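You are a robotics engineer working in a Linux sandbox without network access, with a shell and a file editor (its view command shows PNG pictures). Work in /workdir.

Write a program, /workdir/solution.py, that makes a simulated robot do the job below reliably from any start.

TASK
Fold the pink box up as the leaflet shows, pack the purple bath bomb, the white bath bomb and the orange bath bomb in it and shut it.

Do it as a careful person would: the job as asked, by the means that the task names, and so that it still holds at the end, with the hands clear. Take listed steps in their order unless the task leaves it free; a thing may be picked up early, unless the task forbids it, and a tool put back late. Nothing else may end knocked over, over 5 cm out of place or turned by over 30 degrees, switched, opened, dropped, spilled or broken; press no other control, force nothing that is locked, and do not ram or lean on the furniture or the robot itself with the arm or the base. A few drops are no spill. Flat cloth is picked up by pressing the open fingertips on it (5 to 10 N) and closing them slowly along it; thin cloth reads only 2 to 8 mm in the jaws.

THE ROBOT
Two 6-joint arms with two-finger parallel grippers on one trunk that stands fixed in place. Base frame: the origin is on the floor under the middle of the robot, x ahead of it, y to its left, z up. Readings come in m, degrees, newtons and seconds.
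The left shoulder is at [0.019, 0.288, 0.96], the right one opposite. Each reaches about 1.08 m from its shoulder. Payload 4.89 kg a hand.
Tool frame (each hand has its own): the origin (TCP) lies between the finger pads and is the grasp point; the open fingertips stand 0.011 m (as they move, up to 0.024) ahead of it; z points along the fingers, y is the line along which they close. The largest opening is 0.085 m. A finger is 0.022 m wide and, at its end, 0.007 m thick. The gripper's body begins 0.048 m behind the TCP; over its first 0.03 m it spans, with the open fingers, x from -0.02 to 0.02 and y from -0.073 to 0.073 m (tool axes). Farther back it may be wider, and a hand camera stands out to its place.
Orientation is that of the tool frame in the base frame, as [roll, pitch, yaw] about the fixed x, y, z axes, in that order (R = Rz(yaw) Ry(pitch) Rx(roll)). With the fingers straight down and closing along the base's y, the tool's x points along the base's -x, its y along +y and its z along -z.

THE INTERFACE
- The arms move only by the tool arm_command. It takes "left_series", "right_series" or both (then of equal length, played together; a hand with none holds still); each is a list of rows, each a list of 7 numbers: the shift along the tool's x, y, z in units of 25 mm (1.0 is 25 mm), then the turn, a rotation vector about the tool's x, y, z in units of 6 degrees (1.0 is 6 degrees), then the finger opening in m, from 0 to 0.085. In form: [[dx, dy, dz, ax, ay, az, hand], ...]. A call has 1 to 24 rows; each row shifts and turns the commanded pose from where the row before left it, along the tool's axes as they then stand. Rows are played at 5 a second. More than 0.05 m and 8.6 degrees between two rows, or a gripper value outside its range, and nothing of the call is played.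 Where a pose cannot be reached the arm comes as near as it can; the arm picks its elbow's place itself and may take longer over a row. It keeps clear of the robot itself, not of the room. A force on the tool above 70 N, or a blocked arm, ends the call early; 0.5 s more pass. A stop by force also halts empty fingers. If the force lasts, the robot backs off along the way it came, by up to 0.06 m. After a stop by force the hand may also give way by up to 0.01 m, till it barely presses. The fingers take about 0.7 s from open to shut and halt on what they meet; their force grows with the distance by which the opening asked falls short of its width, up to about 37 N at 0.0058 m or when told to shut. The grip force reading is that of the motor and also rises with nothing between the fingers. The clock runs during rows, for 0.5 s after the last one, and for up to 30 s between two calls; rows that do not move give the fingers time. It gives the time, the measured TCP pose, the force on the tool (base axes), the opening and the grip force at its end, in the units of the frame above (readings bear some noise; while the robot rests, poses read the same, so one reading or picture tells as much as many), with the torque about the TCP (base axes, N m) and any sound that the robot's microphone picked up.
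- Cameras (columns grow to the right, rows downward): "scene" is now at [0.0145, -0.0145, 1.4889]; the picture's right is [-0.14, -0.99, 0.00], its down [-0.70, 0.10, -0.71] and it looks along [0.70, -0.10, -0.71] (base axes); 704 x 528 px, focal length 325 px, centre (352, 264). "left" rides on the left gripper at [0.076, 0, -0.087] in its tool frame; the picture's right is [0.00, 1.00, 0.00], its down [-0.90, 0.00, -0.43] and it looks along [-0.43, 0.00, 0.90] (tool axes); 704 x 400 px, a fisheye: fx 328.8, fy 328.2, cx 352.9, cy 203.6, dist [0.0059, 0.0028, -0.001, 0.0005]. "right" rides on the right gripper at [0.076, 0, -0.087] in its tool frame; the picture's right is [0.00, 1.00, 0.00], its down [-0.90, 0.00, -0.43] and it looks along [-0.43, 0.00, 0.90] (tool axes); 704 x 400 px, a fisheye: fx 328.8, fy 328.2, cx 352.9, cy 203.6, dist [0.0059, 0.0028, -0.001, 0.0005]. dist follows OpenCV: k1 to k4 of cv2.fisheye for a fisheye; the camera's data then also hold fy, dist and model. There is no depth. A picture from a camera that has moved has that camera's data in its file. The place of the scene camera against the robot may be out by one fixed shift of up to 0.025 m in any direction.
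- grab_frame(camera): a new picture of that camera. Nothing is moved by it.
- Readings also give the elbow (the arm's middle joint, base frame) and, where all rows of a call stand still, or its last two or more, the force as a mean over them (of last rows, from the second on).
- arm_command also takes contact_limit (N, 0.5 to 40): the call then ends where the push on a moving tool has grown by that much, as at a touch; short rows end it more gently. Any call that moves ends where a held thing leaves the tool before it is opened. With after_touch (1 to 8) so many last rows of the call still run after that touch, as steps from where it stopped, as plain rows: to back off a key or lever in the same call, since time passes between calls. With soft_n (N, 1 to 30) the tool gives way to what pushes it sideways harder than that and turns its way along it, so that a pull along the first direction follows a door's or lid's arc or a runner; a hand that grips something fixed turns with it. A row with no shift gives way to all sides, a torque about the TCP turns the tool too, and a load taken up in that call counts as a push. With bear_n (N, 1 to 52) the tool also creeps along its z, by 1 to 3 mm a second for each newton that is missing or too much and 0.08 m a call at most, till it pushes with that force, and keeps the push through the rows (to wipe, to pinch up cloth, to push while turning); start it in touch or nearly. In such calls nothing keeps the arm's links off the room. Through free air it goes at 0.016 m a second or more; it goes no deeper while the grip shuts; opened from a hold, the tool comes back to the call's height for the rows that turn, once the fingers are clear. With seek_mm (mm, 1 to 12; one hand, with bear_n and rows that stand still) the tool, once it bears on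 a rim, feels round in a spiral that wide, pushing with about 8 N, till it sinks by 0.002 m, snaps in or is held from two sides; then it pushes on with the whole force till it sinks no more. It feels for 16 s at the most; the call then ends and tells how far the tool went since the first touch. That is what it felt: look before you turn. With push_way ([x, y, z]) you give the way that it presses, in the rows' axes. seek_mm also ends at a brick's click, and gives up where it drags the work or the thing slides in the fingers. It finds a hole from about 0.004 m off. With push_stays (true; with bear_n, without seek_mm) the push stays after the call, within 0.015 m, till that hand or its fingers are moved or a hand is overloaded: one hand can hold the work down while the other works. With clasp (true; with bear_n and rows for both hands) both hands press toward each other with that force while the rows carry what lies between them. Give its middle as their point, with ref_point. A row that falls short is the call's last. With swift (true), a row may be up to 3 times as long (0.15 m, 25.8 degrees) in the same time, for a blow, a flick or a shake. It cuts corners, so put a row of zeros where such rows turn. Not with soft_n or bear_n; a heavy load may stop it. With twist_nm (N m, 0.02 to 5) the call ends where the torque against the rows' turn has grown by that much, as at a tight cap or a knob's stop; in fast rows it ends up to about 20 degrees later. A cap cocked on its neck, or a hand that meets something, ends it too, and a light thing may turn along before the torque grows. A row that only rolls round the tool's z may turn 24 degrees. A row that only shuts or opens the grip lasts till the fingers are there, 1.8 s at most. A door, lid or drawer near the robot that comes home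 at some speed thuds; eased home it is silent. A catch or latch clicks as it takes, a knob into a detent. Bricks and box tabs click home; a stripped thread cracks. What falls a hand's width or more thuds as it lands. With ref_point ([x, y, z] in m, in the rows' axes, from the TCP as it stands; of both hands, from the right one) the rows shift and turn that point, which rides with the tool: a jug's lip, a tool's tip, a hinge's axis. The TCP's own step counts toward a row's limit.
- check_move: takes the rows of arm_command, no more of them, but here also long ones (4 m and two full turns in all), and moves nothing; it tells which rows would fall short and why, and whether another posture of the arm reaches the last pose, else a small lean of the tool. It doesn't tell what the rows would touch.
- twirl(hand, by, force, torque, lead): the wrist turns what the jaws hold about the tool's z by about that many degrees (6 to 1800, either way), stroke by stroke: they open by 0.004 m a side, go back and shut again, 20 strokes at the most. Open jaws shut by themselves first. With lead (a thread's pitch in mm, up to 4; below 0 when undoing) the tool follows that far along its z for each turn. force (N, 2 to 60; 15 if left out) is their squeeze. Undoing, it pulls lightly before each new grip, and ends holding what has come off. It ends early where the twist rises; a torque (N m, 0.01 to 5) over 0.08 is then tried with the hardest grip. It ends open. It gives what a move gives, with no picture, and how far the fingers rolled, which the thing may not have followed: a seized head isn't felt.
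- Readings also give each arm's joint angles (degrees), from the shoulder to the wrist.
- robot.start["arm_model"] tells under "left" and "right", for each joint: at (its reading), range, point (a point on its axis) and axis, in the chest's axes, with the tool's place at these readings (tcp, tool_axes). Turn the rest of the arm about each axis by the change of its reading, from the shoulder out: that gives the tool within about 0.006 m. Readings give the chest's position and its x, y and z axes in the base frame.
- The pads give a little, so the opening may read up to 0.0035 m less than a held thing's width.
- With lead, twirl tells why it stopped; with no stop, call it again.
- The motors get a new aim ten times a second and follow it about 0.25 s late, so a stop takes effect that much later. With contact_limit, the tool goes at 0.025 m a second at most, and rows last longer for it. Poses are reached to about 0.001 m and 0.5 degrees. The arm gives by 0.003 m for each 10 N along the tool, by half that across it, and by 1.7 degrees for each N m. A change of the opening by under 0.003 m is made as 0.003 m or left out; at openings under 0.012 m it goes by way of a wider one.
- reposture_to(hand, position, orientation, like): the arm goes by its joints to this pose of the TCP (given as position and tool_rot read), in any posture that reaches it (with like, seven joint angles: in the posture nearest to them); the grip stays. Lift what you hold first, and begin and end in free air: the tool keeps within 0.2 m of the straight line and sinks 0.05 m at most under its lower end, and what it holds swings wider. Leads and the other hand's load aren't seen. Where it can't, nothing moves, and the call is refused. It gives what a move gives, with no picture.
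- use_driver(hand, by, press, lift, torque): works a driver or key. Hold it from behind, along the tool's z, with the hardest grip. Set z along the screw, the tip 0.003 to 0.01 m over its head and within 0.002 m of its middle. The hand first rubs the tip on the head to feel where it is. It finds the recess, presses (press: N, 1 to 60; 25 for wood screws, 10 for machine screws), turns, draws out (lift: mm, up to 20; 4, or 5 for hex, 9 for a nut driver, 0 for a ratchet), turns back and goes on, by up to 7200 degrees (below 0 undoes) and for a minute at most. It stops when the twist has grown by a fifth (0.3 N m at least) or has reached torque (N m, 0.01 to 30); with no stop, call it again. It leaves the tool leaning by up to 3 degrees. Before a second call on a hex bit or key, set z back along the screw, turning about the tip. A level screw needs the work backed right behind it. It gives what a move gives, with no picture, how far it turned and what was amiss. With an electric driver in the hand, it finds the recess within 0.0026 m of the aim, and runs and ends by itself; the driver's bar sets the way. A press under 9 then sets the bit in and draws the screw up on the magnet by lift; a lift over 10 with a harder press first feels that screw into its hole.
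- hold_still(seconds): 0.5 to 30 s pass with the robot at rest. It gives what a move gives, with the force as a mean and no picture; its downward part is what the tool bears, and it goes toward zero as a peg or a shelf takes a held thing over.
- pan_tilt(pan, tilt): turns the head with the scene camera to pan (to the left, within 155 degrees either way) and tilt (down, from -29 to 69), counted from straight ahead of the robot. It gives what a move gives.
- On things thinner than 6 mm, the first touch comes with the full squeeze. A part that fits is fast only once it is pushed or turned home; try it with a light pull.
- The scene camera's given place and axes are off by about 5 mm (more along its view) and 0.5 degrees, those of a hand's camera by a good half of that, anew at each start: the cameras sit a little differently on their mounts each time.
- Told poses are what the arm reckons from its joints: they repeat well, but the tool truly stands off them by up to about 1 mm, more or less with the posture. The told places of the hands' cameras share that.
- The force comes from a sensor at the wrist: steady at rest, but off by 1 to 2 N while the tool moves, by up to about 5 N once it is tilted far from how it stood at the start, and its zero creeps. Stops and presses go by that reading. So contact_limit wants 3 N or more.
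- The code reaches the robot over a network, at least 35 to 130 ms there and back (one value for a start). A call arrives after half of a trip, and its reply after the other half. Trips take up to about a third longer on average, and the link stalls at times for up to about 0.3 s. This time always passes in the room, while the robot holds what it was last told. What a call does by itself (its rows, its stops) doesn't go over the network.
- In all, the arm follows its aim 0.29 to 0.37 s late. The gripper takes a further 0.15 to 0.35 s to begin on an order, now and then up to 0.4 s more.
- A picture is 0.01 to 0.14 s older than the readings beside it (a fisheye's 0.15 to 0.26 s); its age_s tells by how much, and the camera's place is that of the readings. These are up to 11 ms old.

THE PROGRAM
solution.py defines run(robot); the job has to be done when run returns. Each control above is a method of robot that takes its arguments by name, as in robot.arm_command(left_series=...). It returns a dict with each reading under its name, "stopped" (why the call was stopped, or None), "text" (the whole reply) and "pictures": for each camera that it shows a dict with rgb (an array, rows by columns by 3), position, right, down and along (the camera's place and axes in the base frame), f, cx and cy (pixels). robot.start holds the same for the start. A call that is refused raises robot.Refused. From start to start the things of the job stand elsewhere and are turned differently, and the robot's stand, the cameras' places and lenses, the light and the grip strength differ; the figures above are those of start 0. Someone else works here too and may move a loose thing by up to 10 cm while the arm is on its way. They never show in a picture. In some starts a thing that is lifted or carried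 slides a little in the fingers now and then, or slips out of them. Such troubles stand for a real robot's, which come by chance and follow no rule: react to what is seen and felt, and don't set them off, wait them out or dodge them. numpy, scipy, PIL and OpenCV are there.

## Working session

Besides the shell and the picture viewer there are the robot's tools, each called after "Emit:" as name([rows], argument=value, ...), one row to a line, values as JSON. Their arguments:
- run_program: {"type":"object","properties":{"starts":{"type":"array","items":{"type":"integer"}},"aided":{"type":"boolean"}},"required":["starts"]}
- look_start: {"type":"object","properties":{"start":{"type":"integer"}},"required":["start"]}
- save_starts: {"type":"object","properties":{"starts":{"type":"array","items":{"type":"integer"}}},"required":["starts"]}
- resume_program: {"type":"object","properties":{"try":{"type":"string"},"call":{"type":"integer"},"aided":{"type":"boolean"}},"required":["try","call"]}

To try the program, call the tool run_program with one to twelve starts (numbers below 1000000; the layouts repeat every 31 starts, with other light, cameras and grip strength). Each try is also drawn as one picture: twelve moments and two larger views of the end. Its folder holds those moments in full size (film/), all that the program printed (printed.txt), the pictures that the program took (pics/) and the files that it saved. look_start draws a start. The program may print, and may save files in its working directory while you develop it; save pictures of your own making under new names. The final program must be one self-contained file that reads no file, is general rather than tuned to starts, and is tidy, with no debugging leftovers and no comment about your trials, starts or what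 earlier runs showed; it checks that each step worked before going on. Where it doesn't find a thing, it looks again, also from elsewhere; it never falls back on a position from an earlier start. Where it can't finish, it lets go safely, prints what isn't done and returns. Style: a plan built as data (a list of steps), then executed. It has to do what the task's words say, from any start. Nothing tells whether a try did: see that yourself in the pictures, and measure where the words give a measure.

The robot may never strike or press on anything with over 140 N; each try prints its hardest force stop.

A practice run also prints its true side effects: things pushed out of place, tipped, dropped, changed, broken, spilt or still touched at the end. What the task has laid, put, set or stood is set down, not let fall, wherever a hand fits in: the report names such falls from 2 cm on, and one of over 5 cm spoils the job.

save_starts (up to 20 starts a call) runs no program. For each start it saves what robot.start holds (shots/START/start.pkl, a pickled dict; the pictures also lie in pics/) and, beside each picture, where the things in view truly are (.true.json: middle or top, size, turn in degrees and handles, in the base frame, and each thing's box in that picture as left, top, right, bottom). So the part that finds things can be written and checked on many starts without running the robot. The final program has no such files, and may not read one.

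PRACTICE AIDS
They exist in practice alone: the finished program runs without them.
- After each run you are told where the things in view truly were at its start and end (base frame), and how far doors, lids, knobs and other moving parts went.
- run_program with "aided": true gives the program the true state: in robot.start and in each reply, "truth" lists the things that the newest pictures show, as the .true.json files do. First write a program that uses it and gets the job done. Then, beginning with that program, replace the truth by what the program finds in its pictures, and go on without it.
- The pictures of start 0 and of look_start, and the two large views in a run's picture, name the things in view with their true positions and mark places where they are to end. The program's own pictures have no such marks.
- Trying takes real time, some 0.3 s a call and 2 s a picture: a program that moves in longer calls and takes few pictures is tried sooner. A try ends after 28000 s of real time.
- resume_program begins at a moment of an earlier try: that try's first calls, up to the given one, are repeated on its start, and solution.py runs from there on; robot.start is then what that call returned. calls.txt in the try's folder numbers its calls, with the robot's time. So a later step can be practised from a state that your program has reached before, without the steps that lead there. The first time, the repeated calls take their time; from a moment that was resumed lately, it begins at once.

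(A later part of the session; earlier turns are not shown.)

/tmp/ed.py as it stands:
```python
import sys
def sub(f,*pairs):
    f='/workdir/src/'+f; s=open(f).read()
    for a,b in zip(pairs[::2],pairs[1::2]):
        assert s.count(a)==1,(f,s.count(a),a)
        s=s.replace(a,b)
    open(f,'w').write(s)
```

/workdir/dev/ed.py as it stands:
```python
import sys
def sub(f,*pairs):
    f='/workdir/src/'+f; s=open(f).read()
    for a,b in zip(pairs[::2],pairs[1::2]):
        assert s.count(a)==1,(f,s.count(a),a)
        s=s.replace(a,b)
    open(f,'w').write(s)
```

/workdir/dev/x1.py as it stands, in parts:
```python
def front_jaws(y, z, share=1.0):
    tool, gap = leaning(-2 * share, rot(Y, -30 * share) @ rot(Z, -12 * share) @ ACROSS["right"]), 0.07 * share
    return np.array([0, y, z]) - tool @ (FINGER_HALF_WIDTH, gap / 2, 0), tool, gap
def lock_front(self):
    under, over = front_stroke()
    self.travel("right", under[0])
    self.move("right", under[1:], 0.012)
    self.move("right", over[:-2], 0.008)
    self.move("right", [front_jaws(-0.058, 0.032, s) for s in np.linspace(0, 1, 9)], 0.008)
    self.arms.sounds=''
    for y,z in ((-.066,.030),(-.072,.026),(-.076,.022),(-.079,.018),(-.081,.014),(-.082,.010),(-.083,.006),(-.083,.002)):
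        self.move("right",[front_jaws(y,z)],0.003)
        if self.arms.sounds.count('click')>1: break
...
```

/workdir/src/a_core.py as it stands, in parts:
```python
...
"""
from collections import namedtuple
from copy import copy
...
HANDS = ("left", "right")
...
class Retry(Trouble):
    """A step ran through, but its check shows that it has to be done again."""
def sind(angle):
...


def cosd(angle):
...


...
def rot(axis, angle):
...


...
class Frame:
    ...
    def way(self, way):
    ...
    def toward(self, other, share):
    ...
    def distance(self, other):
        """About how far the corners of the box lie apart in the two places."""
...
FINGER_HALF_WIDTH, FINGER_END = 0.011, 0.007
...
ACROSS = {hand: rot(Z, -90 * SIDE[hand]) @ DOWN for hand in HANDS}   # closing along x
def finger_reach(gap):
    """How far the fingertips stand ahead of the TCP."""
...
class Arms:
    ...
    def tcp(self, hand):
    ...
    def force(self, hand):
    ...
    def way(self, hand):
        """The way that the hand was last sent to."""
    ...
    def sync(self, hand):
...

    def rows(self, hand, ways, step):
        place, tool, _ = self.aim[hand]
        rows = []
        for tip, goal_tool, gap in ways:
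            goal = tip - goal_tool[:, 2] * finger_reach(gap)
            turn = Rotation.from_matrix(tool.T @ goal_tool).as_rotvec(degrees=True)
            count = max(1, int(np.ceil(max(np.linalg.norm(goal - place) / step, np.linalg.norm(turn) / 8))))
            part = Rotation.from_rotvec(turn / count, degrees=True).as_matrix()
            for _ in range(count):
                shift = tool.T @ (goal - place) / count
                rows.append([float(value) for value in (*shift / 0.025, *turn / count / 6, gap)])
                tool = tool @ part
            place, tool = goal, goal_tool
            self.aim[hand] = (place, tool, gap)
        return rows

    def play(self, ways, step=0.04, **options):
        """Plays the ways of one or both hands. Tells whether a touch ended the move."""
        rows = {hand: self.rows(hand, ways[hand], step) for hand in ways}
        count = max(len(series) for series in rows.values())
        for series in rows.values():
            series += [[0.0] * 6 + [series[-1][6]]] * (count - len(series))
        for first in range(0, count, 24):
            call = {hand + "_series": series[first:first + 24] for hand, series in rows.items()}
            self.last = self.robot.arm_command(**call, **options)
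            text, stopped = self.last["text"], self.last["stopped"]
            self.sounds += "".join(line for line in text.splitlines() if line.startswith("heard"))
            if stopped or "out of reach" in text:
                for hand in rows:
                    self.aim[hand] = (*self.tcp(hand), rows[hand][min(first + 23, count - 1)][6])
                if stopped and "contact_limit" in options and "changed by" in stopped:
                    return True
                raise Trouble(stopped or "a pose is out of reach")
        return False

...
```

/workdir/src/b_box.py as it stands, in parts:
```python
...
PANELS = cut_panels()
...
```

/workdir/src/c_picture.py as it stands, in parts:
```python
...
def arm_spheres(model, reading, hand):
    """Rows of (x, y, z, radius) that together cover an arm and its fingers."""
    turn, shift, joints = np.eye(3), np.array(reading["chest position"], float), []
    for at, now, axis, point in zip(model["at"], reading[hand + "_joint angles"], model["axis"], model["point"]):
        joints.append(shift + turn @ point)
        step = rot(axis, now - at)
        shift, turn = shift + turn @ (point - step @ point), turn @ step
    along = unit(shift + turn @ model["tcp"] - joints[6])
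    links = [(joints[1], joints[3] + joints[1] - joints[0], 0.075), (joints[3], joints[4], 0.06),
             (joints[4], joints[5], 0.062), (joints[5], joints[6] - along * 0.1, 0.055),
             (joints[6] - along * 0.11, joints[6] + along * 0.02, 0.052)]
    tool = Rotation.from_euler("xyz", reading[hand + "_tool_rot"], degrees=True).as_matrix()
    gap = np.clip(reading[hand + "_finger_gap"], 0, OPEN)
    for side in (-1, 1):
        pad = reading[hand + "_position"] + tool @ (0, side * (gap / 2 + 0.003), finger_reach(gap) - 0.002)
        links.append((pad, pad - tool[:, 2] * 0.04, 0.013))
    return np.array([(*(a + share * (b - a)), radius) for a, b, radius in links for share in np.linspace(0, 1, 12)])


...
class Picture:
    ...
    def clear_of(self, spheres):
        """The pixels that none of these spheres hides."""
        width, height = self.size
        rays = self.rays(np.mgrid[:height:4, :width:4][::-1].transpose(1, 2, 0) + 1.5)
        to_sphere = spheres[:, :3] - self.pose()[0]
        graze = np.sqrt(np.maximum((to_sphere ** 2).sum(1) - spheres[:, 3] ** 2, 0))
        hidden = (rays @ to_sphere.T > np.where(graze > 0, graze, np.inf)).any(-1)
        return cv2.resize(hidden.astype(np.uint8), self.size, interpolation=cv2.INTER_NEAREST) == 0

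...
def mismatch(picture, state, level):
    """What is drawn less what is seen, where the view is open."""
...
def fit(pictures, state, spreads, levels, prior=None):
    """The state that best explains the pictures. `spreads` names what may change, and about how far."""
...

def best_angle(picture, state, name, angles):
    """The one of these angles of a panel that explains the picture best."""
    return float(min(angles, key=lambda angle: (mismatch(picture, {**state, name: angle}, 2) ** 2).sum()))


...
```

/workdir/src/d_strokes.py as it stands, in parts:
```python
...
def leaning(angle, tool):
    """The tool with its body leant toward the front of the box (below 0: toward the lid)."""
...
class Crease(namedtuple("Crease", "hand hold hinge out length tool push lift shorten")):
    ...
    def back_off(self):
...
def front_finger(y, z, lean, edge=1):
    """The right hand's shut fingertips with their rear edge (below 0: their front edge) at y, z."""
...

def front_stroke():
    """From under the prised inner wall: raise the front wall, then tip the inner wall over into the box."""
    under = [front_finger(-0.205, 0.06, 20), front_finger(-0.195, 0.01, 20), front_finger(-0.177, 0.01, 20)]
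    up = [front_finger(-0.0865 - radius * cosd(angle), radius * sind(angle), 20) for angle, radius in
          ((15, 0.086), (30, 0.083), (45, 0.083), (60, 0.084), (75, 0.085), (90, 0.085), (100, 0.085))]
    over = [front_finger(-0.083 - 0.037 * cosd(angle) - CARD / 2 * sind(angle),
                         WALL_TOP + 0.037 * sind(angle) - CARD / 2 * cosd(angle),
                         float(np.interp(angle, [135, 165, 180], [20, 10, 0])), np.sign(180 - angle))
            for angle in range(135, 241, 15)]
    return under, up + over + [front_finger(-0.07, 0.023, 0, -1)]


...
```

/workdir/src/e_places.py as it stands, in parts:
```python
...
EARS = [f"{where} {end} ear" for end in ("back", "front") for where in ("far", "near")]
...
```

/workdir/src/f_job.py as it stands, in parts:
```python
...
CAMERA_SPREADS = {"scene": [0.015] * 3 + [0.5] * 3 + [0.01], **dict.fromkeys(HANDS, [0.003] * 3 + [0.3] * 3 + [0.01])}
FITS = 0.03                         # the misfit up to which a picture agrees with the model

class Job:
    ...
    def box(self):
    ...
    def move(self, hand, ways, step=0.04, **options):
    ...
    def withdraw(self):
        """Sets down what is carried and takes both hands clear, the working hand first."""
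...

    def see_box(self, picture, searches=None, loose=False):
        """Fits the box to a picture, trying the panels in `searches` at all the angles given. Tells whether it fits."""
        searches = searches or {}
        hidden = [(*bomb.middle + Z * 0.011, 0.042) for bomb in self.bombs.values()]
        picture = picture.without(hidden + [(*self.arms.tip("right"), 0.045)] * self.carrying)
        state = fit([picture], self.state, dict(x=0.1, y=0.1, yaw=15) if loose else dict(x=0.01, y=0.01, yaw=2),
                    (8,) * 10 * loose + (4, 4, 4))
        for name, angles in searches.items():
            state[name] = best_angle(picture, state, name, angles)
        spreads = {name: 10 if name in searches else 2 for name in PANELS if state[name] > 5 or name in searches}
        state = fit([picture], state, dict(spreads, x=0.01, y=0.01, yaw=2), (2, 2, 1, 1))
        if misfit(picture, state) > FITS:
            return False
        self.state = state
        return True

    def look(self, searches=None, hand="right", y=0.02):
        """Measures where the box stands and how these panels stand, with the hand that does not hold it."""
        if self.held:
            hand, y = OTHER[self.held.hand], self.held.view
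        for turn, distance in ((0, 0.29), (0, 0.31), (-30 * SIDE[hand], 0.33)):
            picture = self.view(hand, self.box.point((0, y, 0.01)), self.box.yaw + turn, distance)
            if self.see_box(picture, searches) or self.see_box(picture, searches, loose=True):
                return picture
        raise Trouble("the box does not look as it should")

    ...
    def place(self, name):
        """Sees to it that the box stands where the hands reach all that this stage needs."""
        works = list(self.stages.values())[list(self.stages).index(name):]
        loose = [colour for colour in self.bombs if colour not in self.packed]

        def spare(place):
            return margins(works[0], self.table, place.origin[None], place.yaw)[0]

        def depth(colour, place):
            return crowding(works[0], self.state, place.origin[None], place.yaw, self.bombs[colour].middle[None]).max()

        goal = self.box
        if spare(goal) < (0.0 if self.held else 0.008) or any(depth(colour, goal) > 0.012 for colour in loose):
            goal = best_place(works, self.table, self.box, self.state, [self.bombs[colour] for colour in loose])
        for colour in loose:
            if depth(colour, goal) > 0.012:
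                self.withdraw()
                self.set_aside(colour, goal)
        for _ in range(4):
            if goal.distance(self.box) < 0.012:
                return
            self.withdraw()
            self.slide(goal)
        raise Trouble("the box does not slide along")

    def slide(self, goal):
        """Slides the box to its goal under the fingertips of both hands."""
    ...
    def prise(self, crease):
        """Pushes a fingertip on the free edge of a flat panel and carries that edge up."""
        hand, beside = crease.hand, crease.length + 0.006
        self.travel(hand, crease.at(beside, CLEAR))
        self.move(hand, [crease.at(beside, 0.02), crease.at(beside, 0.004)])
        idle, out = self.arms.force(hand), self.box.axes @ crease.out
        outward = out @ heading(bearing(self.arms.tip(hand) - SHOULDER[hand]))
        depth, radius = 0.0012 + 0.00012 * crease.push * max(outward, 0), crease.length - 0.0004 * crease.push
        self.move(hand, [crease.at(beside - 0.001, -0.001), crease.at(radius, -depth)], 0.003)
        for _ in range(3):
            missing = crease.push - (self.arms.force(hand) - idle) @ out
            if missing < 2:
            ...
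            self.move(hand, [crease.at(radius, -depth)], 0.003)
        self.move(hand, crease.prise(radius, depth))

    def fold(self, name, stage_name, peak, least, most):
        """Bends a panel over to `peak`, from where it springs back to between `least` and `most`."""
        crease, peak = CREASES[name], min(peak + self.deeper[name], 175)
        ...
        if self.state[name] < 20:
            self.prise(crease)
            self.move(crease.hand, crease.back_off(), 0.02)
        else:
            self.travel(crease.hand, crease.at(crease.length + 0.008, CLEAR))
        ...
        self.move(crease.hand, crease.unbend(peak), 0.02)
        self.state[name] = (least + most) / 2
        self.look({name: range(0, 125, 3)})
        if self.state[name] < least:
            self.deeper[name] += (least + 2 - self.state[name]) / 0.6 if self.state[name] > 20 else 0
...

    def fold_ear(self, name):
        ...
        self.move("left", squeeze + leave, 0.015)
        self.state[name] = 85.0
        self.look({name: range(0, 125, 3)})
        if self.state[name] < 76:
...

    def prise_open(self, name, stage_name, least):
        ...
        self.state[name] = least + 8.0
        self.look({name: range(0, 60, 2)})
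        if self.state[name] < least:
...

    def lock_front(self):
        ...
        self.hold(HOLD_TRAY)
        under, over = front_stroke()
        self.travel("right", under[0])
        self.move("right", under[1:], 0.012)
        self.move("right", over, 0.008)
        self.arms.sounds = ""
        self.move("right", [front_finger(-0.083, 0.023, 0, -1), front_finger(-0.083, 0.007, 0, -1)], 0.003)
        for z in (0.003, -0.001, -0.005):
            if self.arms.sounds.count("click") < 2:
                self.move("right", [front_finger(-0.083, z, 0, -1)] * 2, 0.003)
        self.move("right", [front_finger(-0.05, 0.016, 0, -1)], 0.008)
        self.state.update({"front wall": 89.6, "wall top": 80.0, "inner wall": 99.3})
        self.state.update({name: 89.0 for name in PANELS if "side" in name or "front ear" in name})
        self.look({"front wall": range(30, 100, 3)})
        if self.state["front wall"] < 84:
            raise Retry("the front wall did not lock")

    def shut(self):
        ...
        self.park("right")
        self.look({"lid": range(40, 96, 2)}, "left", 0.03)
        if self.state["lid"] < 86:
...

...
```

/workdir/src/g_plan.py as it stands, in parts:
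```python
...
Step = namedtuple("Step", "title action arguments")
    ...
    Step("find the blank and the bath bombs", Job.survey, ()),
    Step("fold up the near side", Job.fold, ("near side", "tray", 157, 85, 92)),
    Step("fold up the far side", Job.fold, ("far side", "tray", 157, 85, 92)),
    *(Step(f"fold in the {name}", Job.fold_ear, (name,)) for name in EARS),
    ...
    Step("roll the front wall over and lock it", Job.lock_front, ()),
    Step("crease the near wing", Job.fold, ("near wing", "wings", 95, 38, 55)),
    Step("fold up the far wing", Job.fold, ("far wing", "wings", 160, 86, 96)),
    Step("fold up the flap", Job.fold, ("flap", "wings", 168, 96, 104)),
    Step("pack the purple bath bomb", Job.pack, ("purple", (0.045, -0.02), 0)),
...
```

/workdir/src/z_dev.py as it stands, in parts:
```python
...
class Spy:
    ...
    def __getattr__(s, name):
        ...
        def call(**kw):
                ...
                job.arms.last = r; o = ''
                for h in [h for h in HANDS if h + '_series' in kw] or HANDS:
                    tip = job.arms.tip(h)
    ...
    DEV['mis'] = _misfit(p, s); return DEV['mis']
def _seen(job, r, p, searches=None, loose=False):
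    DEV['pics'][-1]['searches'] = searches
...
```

View /workdir/v/o.png

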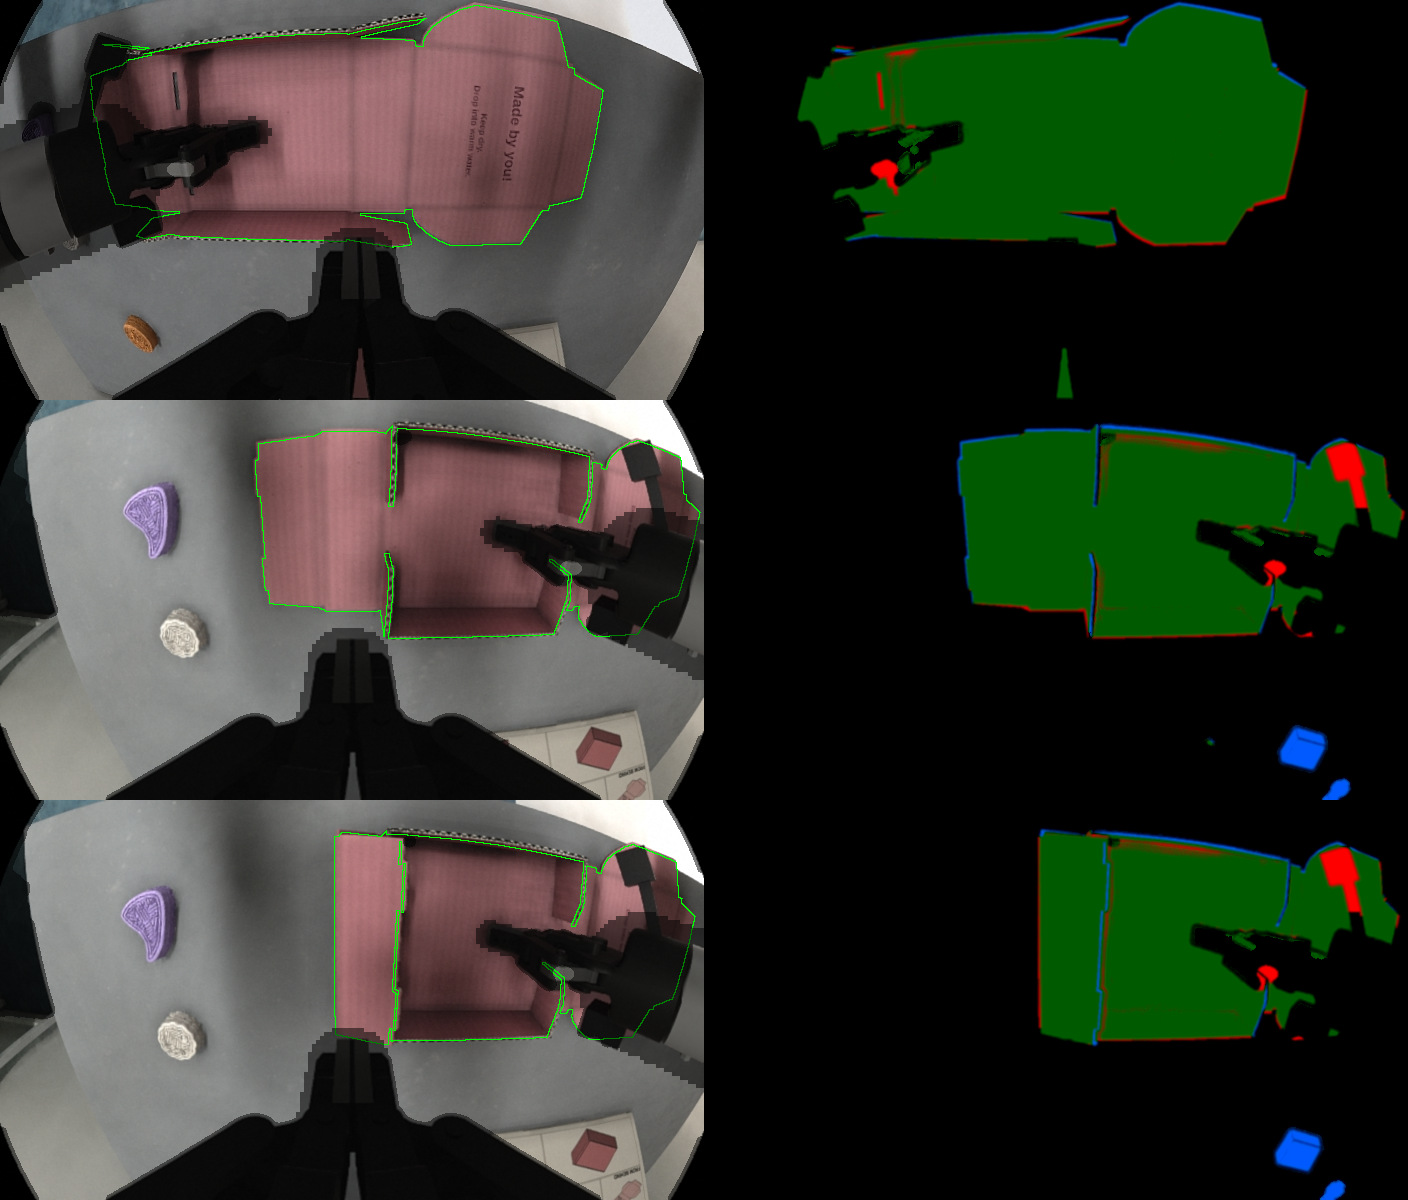

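```bash
cd /workdir && python3 - <<'E'
exec(open('/workdir/dev/ed.py').read())
sub('a_core.py',
'from collections import namedtuple','import re\nfrom collections import namedtuple',
'''    def rows(self, hand, ways, step):
        place, tool, _ = self.aim[hand]
        rows = []
''','''    def rows(self, hand, ways, step):
        """The rows that lead along these ways, each with the way that it reaches."""
        place, tool, _ = self.aim[hand]
        rows = []
''',
'''            for _ in range(count):
                shift = tool.T @ (goal - place) / count
                rows.append([float(value) for value in (*shift / 0.025, *turn / count / 6, gap)])
                tool = tool @ part
''','''            for point in np.linspace(place, goal, count + 1)[1:]:
                row = [float(value) for value in (*tool.T @ (point - place) / 0.025, *turn / count / 6, gap)]
                place, tool = point, tool @ part
                rows.append((row, (place + tool[:, 2] * finger_reach(gap), tool, gap)))
''',
'''            series += [[0.0] * 6 + [series[-1][6]]] * (count - len(series))
''','''            series += [([0.0] * 6 + series[-1][0][6:], series[-1][1])] * (count - len(series))
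''',
'''series[first:first + 24] for hand, series in rows.items()}''','''[row for row, _ in rows[hand][first:first + 24]] for hand in rows}''',
'''                for hand in rows:
                    self.aim[hand] = (*self.tcp(hand), rows[hand][min(first + 23, count - 1)][6])
                if stopped and "contact_limit" in options and "changed by" in stopped:
                    return True
''','''                row = re.search(r"row (\\d+)", text)
                done = min(first + (int(row[1]) if row else 1), count)
                for hand in rows:
                    self.aim[hand] = (*self.tcp(hand), rows[hand][done - 1][0][6])
                if stopped and "left the tool" in stopped:   # a finger that was pushed aside came free
                    rest = {hand: [way for _, way in rows[hand][min(done, count - 1):]] for hand in rows}
                    return self.play(rest, step, **options)
                if stopped and "contact_limit" in options and "changed by" in stopped:
                    return True
''')
sub('c_picture.py',
'''    for side in (-1, 1):
        pad = reading[hand + "_position"] + tool @ (0, side * (gap / 2 + 0.003), finger_reach(gap) - 0.002)
        links.append((pad, pad - tool[:, 2] * 0.04, 0.013))
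''','''    parts = [((0.04, 0, -0.1), (0.085, 0, -0.095), 0.025), ((0, -0.055, -0.06), (0, 0.055, -0.06), 0.022)]
    parts += [((0, y, finger_reach(gap) - 0.002), (0, y, -0.02), 0.013) for y in (gap / 2 + 0.003, -gap / 2 - 0.003)]
    links += [(*(reading[hand + "_position"] + np.array([a, b]) @ tool.T), radius) for a, b, radius in parts]
''',
'''        graze = np.sqrt(np.maximum((to_sphere ** 2).sum(1) - spheres[:, 3] ** 2, 0))
        hidden = (rays @ to_sphere.T > np.where(graze > 0, graze, np.inf)).any(-1)
''','''        graze = np.sqrt(np.maximum((to_sphere ** 2).sum(1) - spheres[:, 3] ** 2, 0))
        hidden = (rays @ to_sphere.T > np.where(graze > 0.04, graze, np.inf)).any(-1)
''',
'''def best_angle(picture, state, name, angles):
    """The one of these angles of a panel that explains the picture best."""
    return float(min(angles, key=lambda angle: (mismatch(picture, {**state, name: angle}, 2) ** 2).sum()))
''','''def best_shape(picture, state, shapes):
    """The state with the one of these sets of panel angles that explains the picture best."""
    return min(({**state, **shape} for shape in shapes), key=lambda guess: (mismatch(picture, guess, 2) ** 2).sum())


def swing(name, most):
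    """The shapes in which one panel stands anywhere up to this angle."""
    return [{name: float(angle)} for angle in range(0, most, 3)]
''')
sub('d_strokes.py',
'''def front_stroke():
    """From under the prised inner wall: raise the front wall, then tip the inner wall over into the box."""
    under = [front_finger(-0.205, 0.06, 20), front_finger(-0.195, 0.01, 20), front_finger(-0.177, 0.01, 20)]
    up = [front_finger(-0.0865 - radius * cosd(angle), radius * sind(angle), 20) for angle, radius in
          ((15, 0.086), (30, 0.083), (45, 0.083), (60, 0.084), (75, 0.085), (90, 0.085), (100, 0.085))]
''','''def front_jaws(y, z, share=1.0):
    """One fingertip's front edge at y, z on the inner wall, and the other fingertip over the wall top."""
    tool, gap = leaning(-2 * share, rot(Y, -30 * share) @ rot(Z, -12 * share) @ ACROSS["right"]), 0.07 * share
    return np.array([0, y, z]) - tool @ (FINGER_HALF_WIDTH, gap / 2, 0), tool, gap


def front_stroke(half_up=False):
    """Raise the front wall, tip the inner wall over into the box, and press it home against the ears."""
    under = [front_finger(-0.205, 0.06, 20), front_finger(-0.195, 0.01, 20), front_finger(-0.177, 0.01, 20)]
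    up = [front_finger(-0.0865 - radius * cosd(angle), radius * sind(angle), 20) for angle, radius in
          ((15, 0.086), (30, 0.083), (45, 0.083), (60, 0.084), (75, 0.085), (90, 0.085), (100, 0.085))]
''',
'''            for angle in range(135, 241, 15)]
    return under, up + over + [front_finger(-0.07, 0.023, 0, -1)]
''','''            for angle in range(135, 226, 15)]
    if half_up:
        under, over = [front_finger(-0.14, 0.1, 20), front_finger(-0.14, 0.05, 20)], over[3:]
        up = [front_finger(-0.1, 0.055, 20), front_finger(-0.085, 0.062, 20)]
    spread = [front_jaws(-0.058, 0.032, share) for share in np.linspace(0, 1, 9)]
    home = [front_jaws(y, z) for y, z in ((-0.066, 0.03), (-0.072, 0.025), (-0.078, 0.016), (-0.081, 0.006),
                                          (-0.082, -0.002))]
    return under, up + over + spread, home
''')
sub('f_job.py',
'''    def see_box(self, picture, searches=None, loose=False):
        """Fits the box to a picture, trying the panels in `searches` at all the angles given. Tells whether it fits."""
        searches = searches or {}
''','''    def see_box(self, picture, shapes=({},), loose=False):
        """Fits the box to a picture, in the best of these shapes. Tells whether it fits."""
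''',
'''        for name, angles in searches.items():
            state[name] = best_angle(picture, state, name, angles)
        spreads = {name: 10 if name in searches else 2 for name in PANELS if state[name] > 5 or name in searches}
''','''        state = best_shape(picture, state, shapes)
        spreads = {name: 10 if name in shapes[0] else 2 for name in PANELS if abs(state[name]) > 5}
''',
'''    def look(self, searches=None, hand="right", y=0.02):
        """Measures where the box stands and how these panels stand, with the hand that does not hold it."""''',
'''    def look(self, shapes=({},), hand="right", y=0.02):
        """Measures where the box stands and which of these shapes it has, with the hand that does not hold it."""''',
'self.see_box(picture, searches) or self.see_box(picture, searches, loose=True)','self.see_box(picture, shapes) or self.see_box(picture, shapes, loose=True)',
'''        for _ in range(4):
            if goal.distance(self.box) < 0.012:
                return
            self.withdraw()
            self.slide(goal)
''','''        lead = 1.0   # the box slips under the fingers, so they have to go farther than it
        for _ in range(5):
            start = self.box
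            if goal.distance(start) < 0.012:
                return
            self.withdraw()
            self.slide(start.toward(goal, lead))
            lead = min(1.5, lead * start.distance(goal) / max(start.distance(self.box), 0.001))
''',
'''        self.move(hand, crease.prise(radius, depth))
''','''        self.move(hand, crease.prise(radius, depth))
        return np.linalg.norm(self.arms.force(hand) - idle) > 4
''',
'''and carries that edge up."""''','''and carries that edge up. Tells whether it came."""''',
'''            self.prise(crease)
            self.move(crease.hand, crease.back_off(), 0.02)
''','''            if not self.prise(crease):
                self.look(swing(name, 60))
                raise Retry(f"the {name} slipped off the finger")
            self.move(crease.hand, crease.back_off(), 0.02)
''',
'''        self.state[name] = (least + most) / 2
        self.look({name: range(0, 125, 3)})
''','''        self.state[name] = least + 3.0
        self.state.update({ear: -14.0 for ear in EARS if PANELS[ear].parent == name})
        self.look(swing(name, 125))
''',
'''    def fold(self, name, stage_name, peak, least, most):
        """Bends a panel over to `peak`, from where it springs back to between `least` and `most`."""''',
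'''    def fold(self, name, stage_name, peak, least):
        """Bends a panel over to `peak`, from where it has to spring back no farther than to `least`."""''',
'''        self.state[name] = 85.0
        self.look({name: range(0, 125, 3)})''','''        self.state[name] = 85.0
        self.look(swing(name, 125))''',
'self.look({name: range(0, 60, 2)})','self.look(swing(name, 60))',
'''        under, over = front_stroke()
''','''        under, over, home = front_stroke(self.state["front wall"] > 20)
''',
'''        self.arms.sounds = ""
        self.move("right", [front_finger(-0.083, 0.023, 0, -1), front_finger(-0.083, 0.007, 0, -1)], 0.003)
        for z in (0.003, -0.001, -0.005):
            if self.arms.sounds.count("click") < 2:
                self.move("right", [front_finger(-0.083, z, 0, -1)] * 2, 0.003)
        self.move("right", [front_finger(-0.05, 0.016, 0, -1)], 0.008)
        self.state.update({"front wall": 89.6, "wall top": 80.0, "inner wall": 99.3})
        self.state.update({name: 89.0 for name in PANELS if "side" in name or "front ear" in name})
        self.look({"front wall": range(30, 100, 3)})
''','''        self.arms.sounds = ""
        self.move("right", home, 0.003)
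        for y, z in ((-0.082, -0.002), (-0.083, -0.008), (-0.085, -0.014)):
            if self.arms.sounds.count("click") < 2:
                self.move("right", [front_jaws(y, z)] * 3, 0.003)
        self.move("right", [front_jaws(-0.072, 0.028), front_jaws(-0.05, 0.04)], 0.008)
        self.state.update(LOCKED)
        self.state.update({name: 89.0 for name in PANELS if "side" in name or "front ear" in name})
        self.look([LOCKED] + [{"front wall": angle, "wall top": 30, "inner wall": 72} for angle in range(40, 80, 5)])
''',
'self.look({"lid": range(40, 96, 2)}, "left", 0.03)','self.look(swing("lid", 96), "left", 0.03)',
'FITS = 0.03 ','LOCKED = {"front wall": 89.5, "wall top": 80.0, "inner wall": 99.0}\nFITS = 0.03 ')
sub('g_plan.py','157, 85, 92)),\n    Step("fold up the far','157, 85)),\n    Step("fold up the far','157, 85, 92','157, 85','95, 38, 55','95, 38','160, 86, 96','160, 86','168, 96, 104','168, 96')
sub('z_dev.py','def _seen(job, r, p, searches=None, loose=False):','def _seen(job, r, p, searches=({},), loose=False):',
"for h in [h for h in HANDS if h + '_series' in kw] or HANDS:","for h in [h for h in HANDS if h + '_series' in kw or r['stopped']] or HANDS:")
E
./build strict resume=043_start5:145
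```

```text
1710 lines 226836 bytes
```

Emit:
resume_program(try="043_start5", call=145, aided=true)

```text
start 5: the program ran to its end; ended at 526 s after 61 calls; force stops 0; side effects: none; picture: runs/046_start5/film.png
truly, at the start (base frame, m): pink box middle [0.76, 0.071, 0.741], turned 31.0 degrees; purple bath bomb middle [0.703, -0.198, 0.75], turned -72.0 degrees; pink box inside top [0.759, 0.073, 0.743], turned 31.0 degrees; white bath bomb middle [0.825, -0.185, 0.751], turned 148.0 degrees; orange bath bomb middle [1.004, -0.127, 0.75], turned -159.0 degrees; pink box left lid wing middle [0.562, 0.211, 0.741], turned to 0.0 degrees (shut 90.0, open 0.0); pink box left back ear middle [0.611, 0.111, 0.741], turned to 0.0 degrees (shut 90.0, open 0.0); pink box lid middle [0.646, 0.258, 0.741], turned to -0.0 degrees (shut 90.0, open 0.0); pink box lid flap middle [0.593, 0.346, 0.741], turned to 0.0 degrees (shut 90.0, open 0.0); pink box back wall middle [0.702, 0.167, 0.741], turned to -0.0 degrees (shut 90.0, open 0.0); pink box left side middle [0.669, 0.015, 0.741], turned to 0.0 degrees (shut 90.0, open 0.0); pink box right lid wing middle [0.727, 0.312, 0.741], turned to 0.0 degrees (shut 90.0, open 0.0); pink box left front ear middle [0.727, -0.081, 0.741], turned to -0.0 degrees (shut 90.0, open 0.0); pink box right back ear middle [0.793, 0.222, 0.741], turned to 0.0 degrees (shut 90.0, open 0.0); pink box right side middle [0.852, 0.127, 0.741], turned to -0.0 degrees (shut 90.0, open 0.0)
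truly, at the end (base frame, m): pink box middle [0.697, 0.098, 0.741], turned 5.0 degrees; purple bath bomb middle [0.703, -0.198, 0.75], turned -72.0 degrees; pink box inside top [0.697, 0.1, 0.743], turned 5.0 degrees; white bath bomb middle [0.825, -0.185, 0.751], turned 148.0 degrees; orange bath bomb middle [1.004, -0.127, 0.75], turned -159.0 degrees; pink box left lid wing middle [0.58, 0.311, 0.742], turned to 0.3 degrees (shut 90.0, open 0.0); pink box lid flap middle [0.667, 0.419, 0.742], turned to 0.2 degrees (shut 90.0, open 0.0); pink box lid middle [0.676, 0.317, 0.741], turned to -0.0 degrees (shut 90.0, open 0.0); pink box left back ear middle [0.635, 0.178, 0.768], turned to 87.3 degrees (shut 90.0, open 0.0); pink box back wall middle [0.686, 0.21, 0.741], turned to 0.0 degrees (shut 90.0, open 0.0); pink box right back ear middle [0.743, 0.188, 0.768], turned to 87.2 degrees (shut 90.0, open 0.0); pink box right lid wing middle [0.773, 0.329, 0.742], turned to 0.3 degrees (shut 90.0, open 0.0); pink box left side middle [0.615, 0.091, 0.767], turned to 88.3 degrees (shut 90.0, open 0.0)
truly, parts that move: pink box left lid wing turns from 90 (shut) to 0 (open) degrees: 0 at the start, 0 to 0.3 on the way, 0.3 at the end; pink box left back ear turns from 90 (shut) to 0 (open) degrees: 0 at the start, 0 to 87.4 on the way, 87.3 at the end; pink box lid turns from 90 (shut) to 0 (open) degrees: -0 at the start, -0.5 to 0.1 on the way, -0 at the end; pink box lid flap turns from 90 (shut) to 0 (open) degrees: 0 at the start, 0 to 0.2 on the way, 0.2 at the end; pink box back wall turns from 90 (shut) to 0 (open) degrees: -0 at the start, -1.4 to 0.3 on the way, 0 at the end; pink box left side turns from 90 (shut) to 0 (open) degrees: 0 at the start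, 0 to 91.5 on the way, 88.3 at the end; pink box right lid wing turns from 90 (shut) to 0 (open) degrees: 0 at the start, 0 to 0.3 on the way, 0.3 at the end; pink box left front ear turns from 90 (shut) to 0 (open) degrees: -0 at the start, -0 to 93.2 on the way, 89.7 at the end
Stopped: the front wall did not lock. Not done: roll the front wall over and lock it, crease the near wing, fold up the far wing, fold up the flap, pack the purple bath bomb, pack the white bath bomb, pack the orange bath bomb, prise up the lid, shut the lid.
```

```bash
cd /workdir; ./lg | cut -c1-200
```

```text
#### /workdir/runs/046_start5
== 8 roll the front wall over and lock it (call 145, real 1s)
  146 366s travel<travel r[-0.1 -215.1 56.7] F[-0.4 -1.1 1.5] g0 ns:87 fs:87 nbe:87 nfe:90 fbe:87 ffe:92 iw:23
  147 368s lock_front<action r[-0.0 -187.7 6.4] F[-0.6 -3.6 1.5] g0 FW:2 wt:3 iw:29
  148 374s lock_front<action r[0.5 -60.9 72.0] F[1.4 -4.0 3.8] g0 FW:90 wt:14 iw:53
  149 378s lock_front<action r[30.5 -52.8 51.5] F[0.1 3.5 2.4] g70 ffe:89 FW:88 wt:11 iw:126
  150 382s lock_front<action r[30.4 -68.7 37.7] F[-3.3 20.4 31.7] g74 ns:89 fs:89 FW:90 wt:45 iw:125
  151 383s lock_front<action r[30.5 -68.9 37.5] F[-3.2 20.0 31.6] g74 wt:47 iw:123
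  152 386s lock_front<action r[31.5 -68.9 34.9] F[-2.9 20.0 37.3] g72 FW:89 wt:73 iw:100
  153 388s lock_front<action r[30.9 -69.1 34.0] F[-5.9 23.7 45.1] g75 
  154 390s lock_front<action l[0.9 18.7 4.7] F[-5.4 2.2 7.1] g0 r[33.0 -60.5 51.1] F[2.2 2.2 1.0] g70 FW:87 wt:50 iw:97 stopped in row 8 (right hand): the held thing left the tool; the commanded pose 
  155 391s lock_front<action r[31.3 -46.0 58.4] F[2.1 1.2 0.0] g70 FW:80 wt:45 iw:82
  156 396s view<look r[10.8 -110.4 181.6] F[-0.0 -0.1 -0.3] g0 ns:88 fs:87 nfe:88 ffe:88 FW:52 wt:40 iw:74
 * see right ok mis0.000 @(0.699,0.097,0.7399,3.7) err[-0.6 -3.8 -0.1]0.30 ns:87/88 fs:88/87 nbe:85/87 nfe:89 fbe:85/87 ffe:89 FW:59/52 wt:34/40 iw:75/74 cpu0.6
!! Retry the front wall did not lock
== 8 roll the front wall over and lock it (call 157, real 50s)
  158 400s travel<travel r[-0.7 -149.8 96.5] F[-0.1 -0.6 1.3] g0 box[0.6 3.8]-0.3 
  159 402s lock_front<action r[-0.4 -150.0 46.2] F[0.0 -1.3 1.4] g0 box[0.6 3.8]-0.3 
  160 407s lock_front<action r[-0.6 -46.8 31.3] F[-0.2 -0.1 0.2] g0 box[1.0 3.8]-0.1 ffe:92
  161 410s lock_front<action r[30.9 -54.4 50.3] F[1.9 1.5 -0.2] g70 box[1.0 3.8]-0.1 FW:46 wt:38 iw:71
  162 415s lock_front<action r[32.5 -76.6 30.4] F[-0.2 1.6 23.4] g71 box[1.0 3.8]-0.1 fs:91 nfe:86 ffe:87 FW:28 wt:37 iw:68
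  163 416s lock_front<action r[31.8 -76.6 29.7] F[0.3 3.7 20.8] g75 box[1.0 3.8]-0.1 
  164 418s lock_front<action r[31.9 -76.1 29.1] F[1.6 5.8 28.2] g76 box[1.0 3.6]-0.1 ffe:88 FW:29
  165 420s lock_front<action r[32.5 -76.7 28.8] F[1.8 8.2 37.1] g76 box[1.0 3.4]-0.1 iw:67
  166 423s lock_front<action r[31.3 -46.2 58.4] F[2.0 1.1 -0.4] g70 box[1.0 3.4]-0.1 fs:87 ffe:92 FW:36 wt:36
  167 427s view<look r[10.4 -110.2 181.5] F[-0.1 -0.6 -0.2] g0 box[1.0 3.4]-0.1 
 * see right ok mis0.004 @(0.698,0.098,0.7399,3.5) err[-1.2 -2.8 -0.1]-0.09 ns:87 fs:88 nbe:85/87 nfe:89/86 fbe:85/87 ffe:89/92 FW:44/36 wt:31/36 iw:72/66 cpu0.5
!! Retry the front wall did not lock
== 8 roll the front wall over and lock it (call 168, real 93s)
  169 431s travel<travel r[0.1 -150.5 95.6] F[-0.1 -1.4 1.9] g0 box[1.2 2.8]0.1 
  170 432s lock_front<action r[-0.4 -150.5 46.4] F[-0.1 -1.4 1.8] g0 box[1.2 2.8]0.1 
  171 438s lock_front<action r[-0.2 -47.0 32.6] F[-0.3 -0.5 0.3] g0 box[1.2 2.8]0.1 FW:47 wt:40 iw:74
  172 440s lock_front<action r[31.2 -54.5 50.3] F[1.4 1.4 -0.4] g70 box[1.2 2.8]0.1 
  173 445s lock_front<action r[32.7 -76.0 32.8] F[0.3 4.3 26.0] g74 box[1.2 2.8]0.1 ns:90 fs:90 ffe:89 FW:32 wt:42 iw:86
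  174 446s lock_front<action r[32.8 -76.2 32.2] F[0.4 3.9 24.8] g73 box[1.1 2.6]0.3 
  175 449s lock_front<action r[32.7 -76.4 31.3] F[1.3 6.2 32.4] g74 box[0.8 2.5]0.4 fs:91 FW:31
  176 450s lock_front<action r[32.9 -77.6 30.0] F[-0.3 6.5 40.4] g74 box[0.8 2.5]0.4 ns:91 ffe:87 FW:30 wt:43
  177 452s lock_front<action l[0.1 22.4 5.4] F[-2.3 1.1 2.5] g0 r[33.3 -74.8 33.7] F[3.0 2.0 1.9] g70 box[0.8 2.5]0.4 nfe:93 ffe:94 FW:31 stopped in row 4 (right hand): the held thing left the tool; t
  178 454s lock_front<action r[32.0 -46.5 58.0] F[2.0 0.9 -0.4] g70 box[0.5 2.5]0.5 ns:88 fs:87 nfe:90 ffe:92 FW:38 wt:40 iw:74
  179 458s view<look r[10.8 -109.9 181.2] F[-0.2 -0.8 0.3] g0 box[0.6 2.5]0.4 
 * see right ok mis0.000 @(0.698,0.096,0.7399,3.9) err[-1.0 -3.9 -0.1]0.05 ns:87/88 fs:87 nbe:84/87 nfe:89 fbe:85/87 ffe:89/92 FW:48/38 wt:31/40 iw:74 cpu0.5
!! Retry the front wall did not lock
== 8 roll the front wall over and lock it (call 180, real 133s)
  181 461s travel<travel r[0.6 -150.6 96.5] F[-0.4 -1.0 1.2] g0 box[1.0 3.9]-0.1 
  182 463s lock_front<action r[-0.7 -150.7 45.3] F[-0.5 -1.3 1.4] g0 box[1.0 3.9]-0.1 
  183 469s lock_front<action r[0.4 -47.4 31.4] F[0.1 -0.5 0.6] g0 box[1.0 3.9]-0.1 FW:47
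  184 471s lock_front<action r[31.6 -54.1 49.3] F[1.7 1.3 -0.2] g70 box[1.0 3.9]-0.1 FW:46
  185 476s lock_front<action r[33.1 -77.4 31.1] F[1.1 1.9 24.3] g73 box[0.5 3.5]0.4 ns:91 fs:91 nfe:87 ffe:88 FW:28 wt:43 iw:87
  186 478s lock_front<action r[33.1 -77.9 30.8] F[2.5 2.0 22.4] g73 box[0.1 3.2]0.7 
  187 480s lock_front<action r[33.4 -78.0 30.0] F[0.6 3.3 31.7] g74 box[0.1 3.2]0.7 
  188 481s lock_front<action r[33.4 -78.1 29.1] F[-0.3 4.6 40.0] g75 box[0.1 3.0]0.7 BW:-1
  189 483s lock_front<action l[0.7 23.9 5.4] F[-3.2 1.3 3.4] g0 r[31.9 -73.8 31.2] F[1.6 0.4 2.5] g70 box[-0.3 2.9]0.9 nfe:92 ffe:97 wt:44 iw:89 BW:0 stopped in row 4 (right hand): the held thing left
  190 485s lock_front<action r[31.2 -45.7 58.7] F[2.3 0.6 0.0] g70 box[-0.3 2.9]0.9 ns:88 fs:87 nfe:90 ffe:92 FW:37 wt:40 iw:74
  191 489s view<look r[10.4 -110.4 181.9] F[-0.4 -0.8 -0.1] g0 box[-0.2 2.9]0.8 
 * see right ok mis0.000 @(0.697,0.095,0.7399,4.8) err[-1.1 -4.3 -0.1]0.07 ns:87 fs:87 nbe:84/87 nfe:89 fbe:85/87 ffe:89/92 FW:48/37 wt:30/40 iw:75 cpu0.4
!! Retry the front wall did not lock
== 8 roll the front wall over and lock it (call 192, real 177s)
  193 493s travel<travel r[0.2 -149.6 96.0] F[0.1 -1.7 1.6] g0 box[1.2 4.3]-0.0 
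  194 494s lock_front<action r[0.1 -150.3 45.8] F[-0.2 -1.3 2.0] g0 box[1.2 4.3]-0.0 
  195 500s lock_front<action r[-0.1 -47.7 31.2] F[-0.4 -0.8 0.1] g0 box[0.9 4.4]-0.0 FW:47
  196 502s lock_front<action r[31.5 -54.1 49.1] F[1.8 1.1 -0.3] g70 box[0.9 4.4]-0.0 FW:45
  197 507s lock_front<action r[32.9 -77.2 31.0] F[1.6 3.5 24.9] g73 box[0.5 4.0]0.2 ns:91 fs:91 nfe:87 ffe:88 FW:27 wt:43 iw:87
  198 508s lock_front<action r[32.9 -77.2 31.0] F[2.2 3.5 24.4] g73 box[0.4 4.0]0.3 
  199 510s lock_front<action r[32.9 -77.4 30.3] F[0.1 2.8 32.8] g74 box[0.4 3.8]0.4 BW:-1
  200 512s lock_front<action r[32.9 -77.8 29.4] F[-0.3 6.4 40.3] g74 box[0.3 3.7]0.5 
  201 513s lock_front<action l[2.1 25.3 5.8] F[-3.1 1.6 2.5] g0 r[33.6 -75.8 32.5] F[2.6 1.4 2.9] g70 box[0.2 3.4]0.6 nfe:90 ffe:90 FW:28 BW:0 stopped in row 4 (right hand): the held thing left the to
  202 515s lock_front<action r[31.1 -46.0 57.0] F[1.7 0.8 0.2] g70 box[-0.5 3.7]0.4 ns:88 fs:87 ffe:92 FW:38 wt:40 iw:74
  203 519s view<look r[11.2 -110.8 181.3] F[-0.7 -0.9 0.1] g0 box[-0.4 3.4]0.3 
 * see right ok mis0.000 @(0.696,0.094,0.7399,5.3) err[-1.0 -4.0 -0.1]0.22 ns:87/88 fs:88 nbe:84/87 nfe:89 fbe:85/87 ffe:89/92 FW:48/38 wt:31/40 iw:75/74 cpu0.6
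!! Retry the front wall did not lock
  205 523s travel<park r[-179.2 -438.0 336.8] F[-0.4 -0.8 -0.3] g0 box[1.6 4.2]-0.0 
  206 526s travel<park l[-112.4 283.8 351.3] F[0.2 -0.5 0.5] g0 box[1.6 4.3]0.0 
== end real 224s {'ns': 88.3, 'nw': 0.3, 'fw': 0.3, 'flap': 0.2, 'nbe': 87.3, 'fbe': 87.2, 'BW': 0.0, 'lid': -0.0}
```

```bash
cd /workdir && python3 - <<'E'
exec(open('/workdir/dev/ed.py').read())
sub('a_core.py',
'''                for hand in rows:
                    self.aim[hand] = (*self.tcp(hand), rows[hand][done - 1][0][6])
                if stopped and "left the tool" in stopped:   # a finger that was pushed aside came free
                    rest = {hand: [way for _, way in rows[hand][min(done, count - 1):]] for hand in rows}
                    return self.play(rest, step, **options)
''','''                rest = {hand: [self.way(hand)] for hand in HANDS}
                for hand in rows:
                    rest[hand] = [way for _, way in rows[hand][min(done, count - 1):]]
                    self.aim[hand] = (*self.tcp(hand), rows[hand][done - 1][0][6])
                for hand in HANDS if stopped else ():   # a stop ends the push of both hands
                    self.sync(hand)
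                if stopped and "left the tool" in stopped:   # a finger that was pushed aside came free
                    return self.play(rest, step, **options)
''')
sub('d_strokes.py',
'''        under, over = [front_finger(-0.14, 0.1, 20), front_finger(-0.14, 0.05, 20)], over[3:]
        up = [front_finger(-0.1, 0.055, 20), front_finger(-0.085, 0.062, 20)]
''','''        under, over = [front_finger(-0.14, 0.1, 20), front_finger(-0.14, 0.025, 20)], over[5:]
        up = [front_finger(y, z, 20) for y, z in ((-0.11, 0.03), (-0.086, 0.042), (-0.084, 0.06), (-0.06, 0.061))]
''',
'''    home = [front_jaws(y, z) for y, z in ((-0.066, 0.03), (-0.072, 0.025), (-0.078, 0.016), (-0.081, 0.006),
                                          (-0.082, -0.002))]
''','''    home = [front_jaws(y, z) for y, z in ((-0.07, 0.028), (-0.079, 0.026), (-0.083, 0.023))]
    home += [front_jaws(-0.083, z) for z in (0.023, 0.021, 0.019, 0.017, 0.015, 0.013, 0.002)]
''')
sub('f_job.py',
'''        state = fit([picture], self.state, dict(x=0.1, y=0.1, yaw=15) if loose else dict(x=0.01, y=0.01, yaw=2),
                    (8,) * 10 * loose + (4, 4, 4))
        state = best_shape(picture, state, shapes)
''','''        state = fit([picture], self.state, dict(x=0.1, y=0.1, yaw=15), (8,) * 10) if loose else self.state
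        state = fit([picture], best_shape(picture, state, shapes), dict(x=0.01, y=0.01, yaw=2), (4, 4, 4))
        state = best_shape(picture, state, shapes)
''',
'''        self.move("right", home, 0.003)
        for y, z in ((-0.082, -0.002), (-0.083, -0.008), (-0.085, -0.014)):
''','''        self.move("right", home[:3], 0.003)
        self.move("right", home[3:], 0.003)
        for y, z in ((-0.083, -0.002), (-0.084, -0.007), (-0.088, -0.01)):
''')
E
./build strict resume=046_start5:157
```

```text
1714 lines 227175 bytes
```

Emit:
resume_program(try="046_start5", call=157, aided=true)

```text
start 5: the program ran to its end; ended at 607 s after 84 calls; force stops 0; side effects: kb oval is still touched; picture: runs/047_start5/film.png
truly, at the start (base frame, m): pink box middle [0.76, 0.071, 0.741], turned 31.0 degrees; purple bath bomb middle [0.703, -0.198, 0.75], turned -72.0 degrees; pink box inside top [0.759, 0.073, 0.743], turned 31.0 degrees; white bath bomb middle [0.825, -0.185, 0.751], turned 148.0 degrees; orange bath bomb middle [1.004, -0.127, 0.75], turned -159.0 degrees; pink box left lid wing middle [0.562, 0.211, 0.741], turned to 0.0 degrees (shut 90.0, open 0.0); pink box left back ear middle [0.611, 0.111, 0.741], turned to 0.0 degrees (shut 90.0, open 0.0); pink box lid middle [0.646, 0.258, 0.741], turned to -0.0 degrees (shut 90.0, open 0.0); pink box lid flap middle [0.593, 0.346, 0.741], turned to 0.0 degrees (shut 90.0, open 0.0); pink box back wall middle [0.702, 0.167, 0.741], turned to -0.0 degrees (shut 90.0, open 0.0); pink box left side middle [0.669, 0.015, 0.741], turned to 0.0 degrees (shut 90.0, open 0.0); pink box right lid wing middle [0.727, 0.312, 0.741], turned to 0.0 degrees (shut 90.0, open 0.0); pink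 box left front ear middle [0.727, -0.081, 0.741], turned to -0.0 degrees (shut 90.0, open 0.0); pink box right back ear middle [0.793, 0.222, 0.741], turned to 0.0 degrees (shut 90.0, open 0.0); pink box right side middle [0.852, 0.127, 0.741], turned to -0.0 degrees (shut 90.0, open 0.0)
truly, at the end (base frame, m): pink box middle [0.696, 0.094, 0.741], turned 3.0 degrees; purple bath bomb middle [0.749, 0.078, 0.753], turned -118.0 degrees; pink box inside top [0.696, 0.096, 0.743], turned 3.0 degrees; white bath bomb middle [0.69, 0.154, 0.754], turned -119.0 degrees; orange bath bomb middle [1.005, -0.126, 0.75], turned -159.0 degrees; pink box right side middle [0.778, 0.099, 0.767], turned to 89.2 degrees (shut 90.0, open 0.0); pink box front wall middle [0.701, 0.008, 0.767], turned to 89.5 degrees (shut 90.0, open 0.0); pink box wall top middle [0.701, 0.011, 0.793], turned to 79.7 degrees (shut 90.0, open 0.0); pink box inner wall middle [0.701, 0.015, 0.769], turned to 99.4 degrees (shut 90.0, open 0.0); pink box left lid wing middle [0.593, 0.311, 0.756], turned to 46.7 degrees (shut 90.0, open 0.0); pink box lid flap middle [0.679, 0.392, 0.762], turned to 97.8 degrees (shut 90.0, open 0.0); pink box left front ear middle [0.649, 0.008, 0.767], turned to 89.6 degrees (shut 90.0, open 0.0); pink box lid middle [0.683, 0.313, 0.742], turned to -0.0 degrees (shut 90.0, open 0.0); pink box left back ear middle [0.638, 0.176, 0.767], turned to 87.2 degrees (shut 90.0, open 0.0); pink box right lid wing middle [0.759, 0.321, 0.761], turned to 91.2 degrees (shut 90.0, open 0.0); pink box right back ear middle [0.744, 0.182, 0.767], turned to 87.1 degrees (shut 90.0, open 0.0)
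truly, parts that move: pink box left lid wing turns from 90 (shut) to 0 (open) degrees: 0 at the start, 0 to 95.4 on the way, 46.7 at the end; pink box left back ear turns from 90 (shut) to 0 (open) degrees: 0 at the start, 0 to 87.4 on the way, 87.2 at the end; pink box lid turns from 90 (shut) to 0 (open) degrees: -0 at the start, -0.3 to 0.2 on the way, -0 at the end; pink box lid flap turns from 90 (shut) to 0 (open) degrees: 0 at the start, 0 to 163.6 on the way, 97.8 at the end; pink box back wall turns from 90 (shut) to 0 (open) degrees: -0 at the start, -0.2 to 0.3 on the way, 0 at the end; pink box left side turns from 90 (shut) to 0 (open) degrees: 0 at the start, 0 to 89.7 on the way, 89.5 at the end; pink box right lid wing turns from 90 (shut) to 0 (open) degrees: 0 at the start, 0 to 153.2 on the way, 91.2 at the end; pink box left front ear turns from 90 (shut) to 0 (open) degrees: -0 at the start, -0 to 90.1 on the way, 89.6 at the end
```

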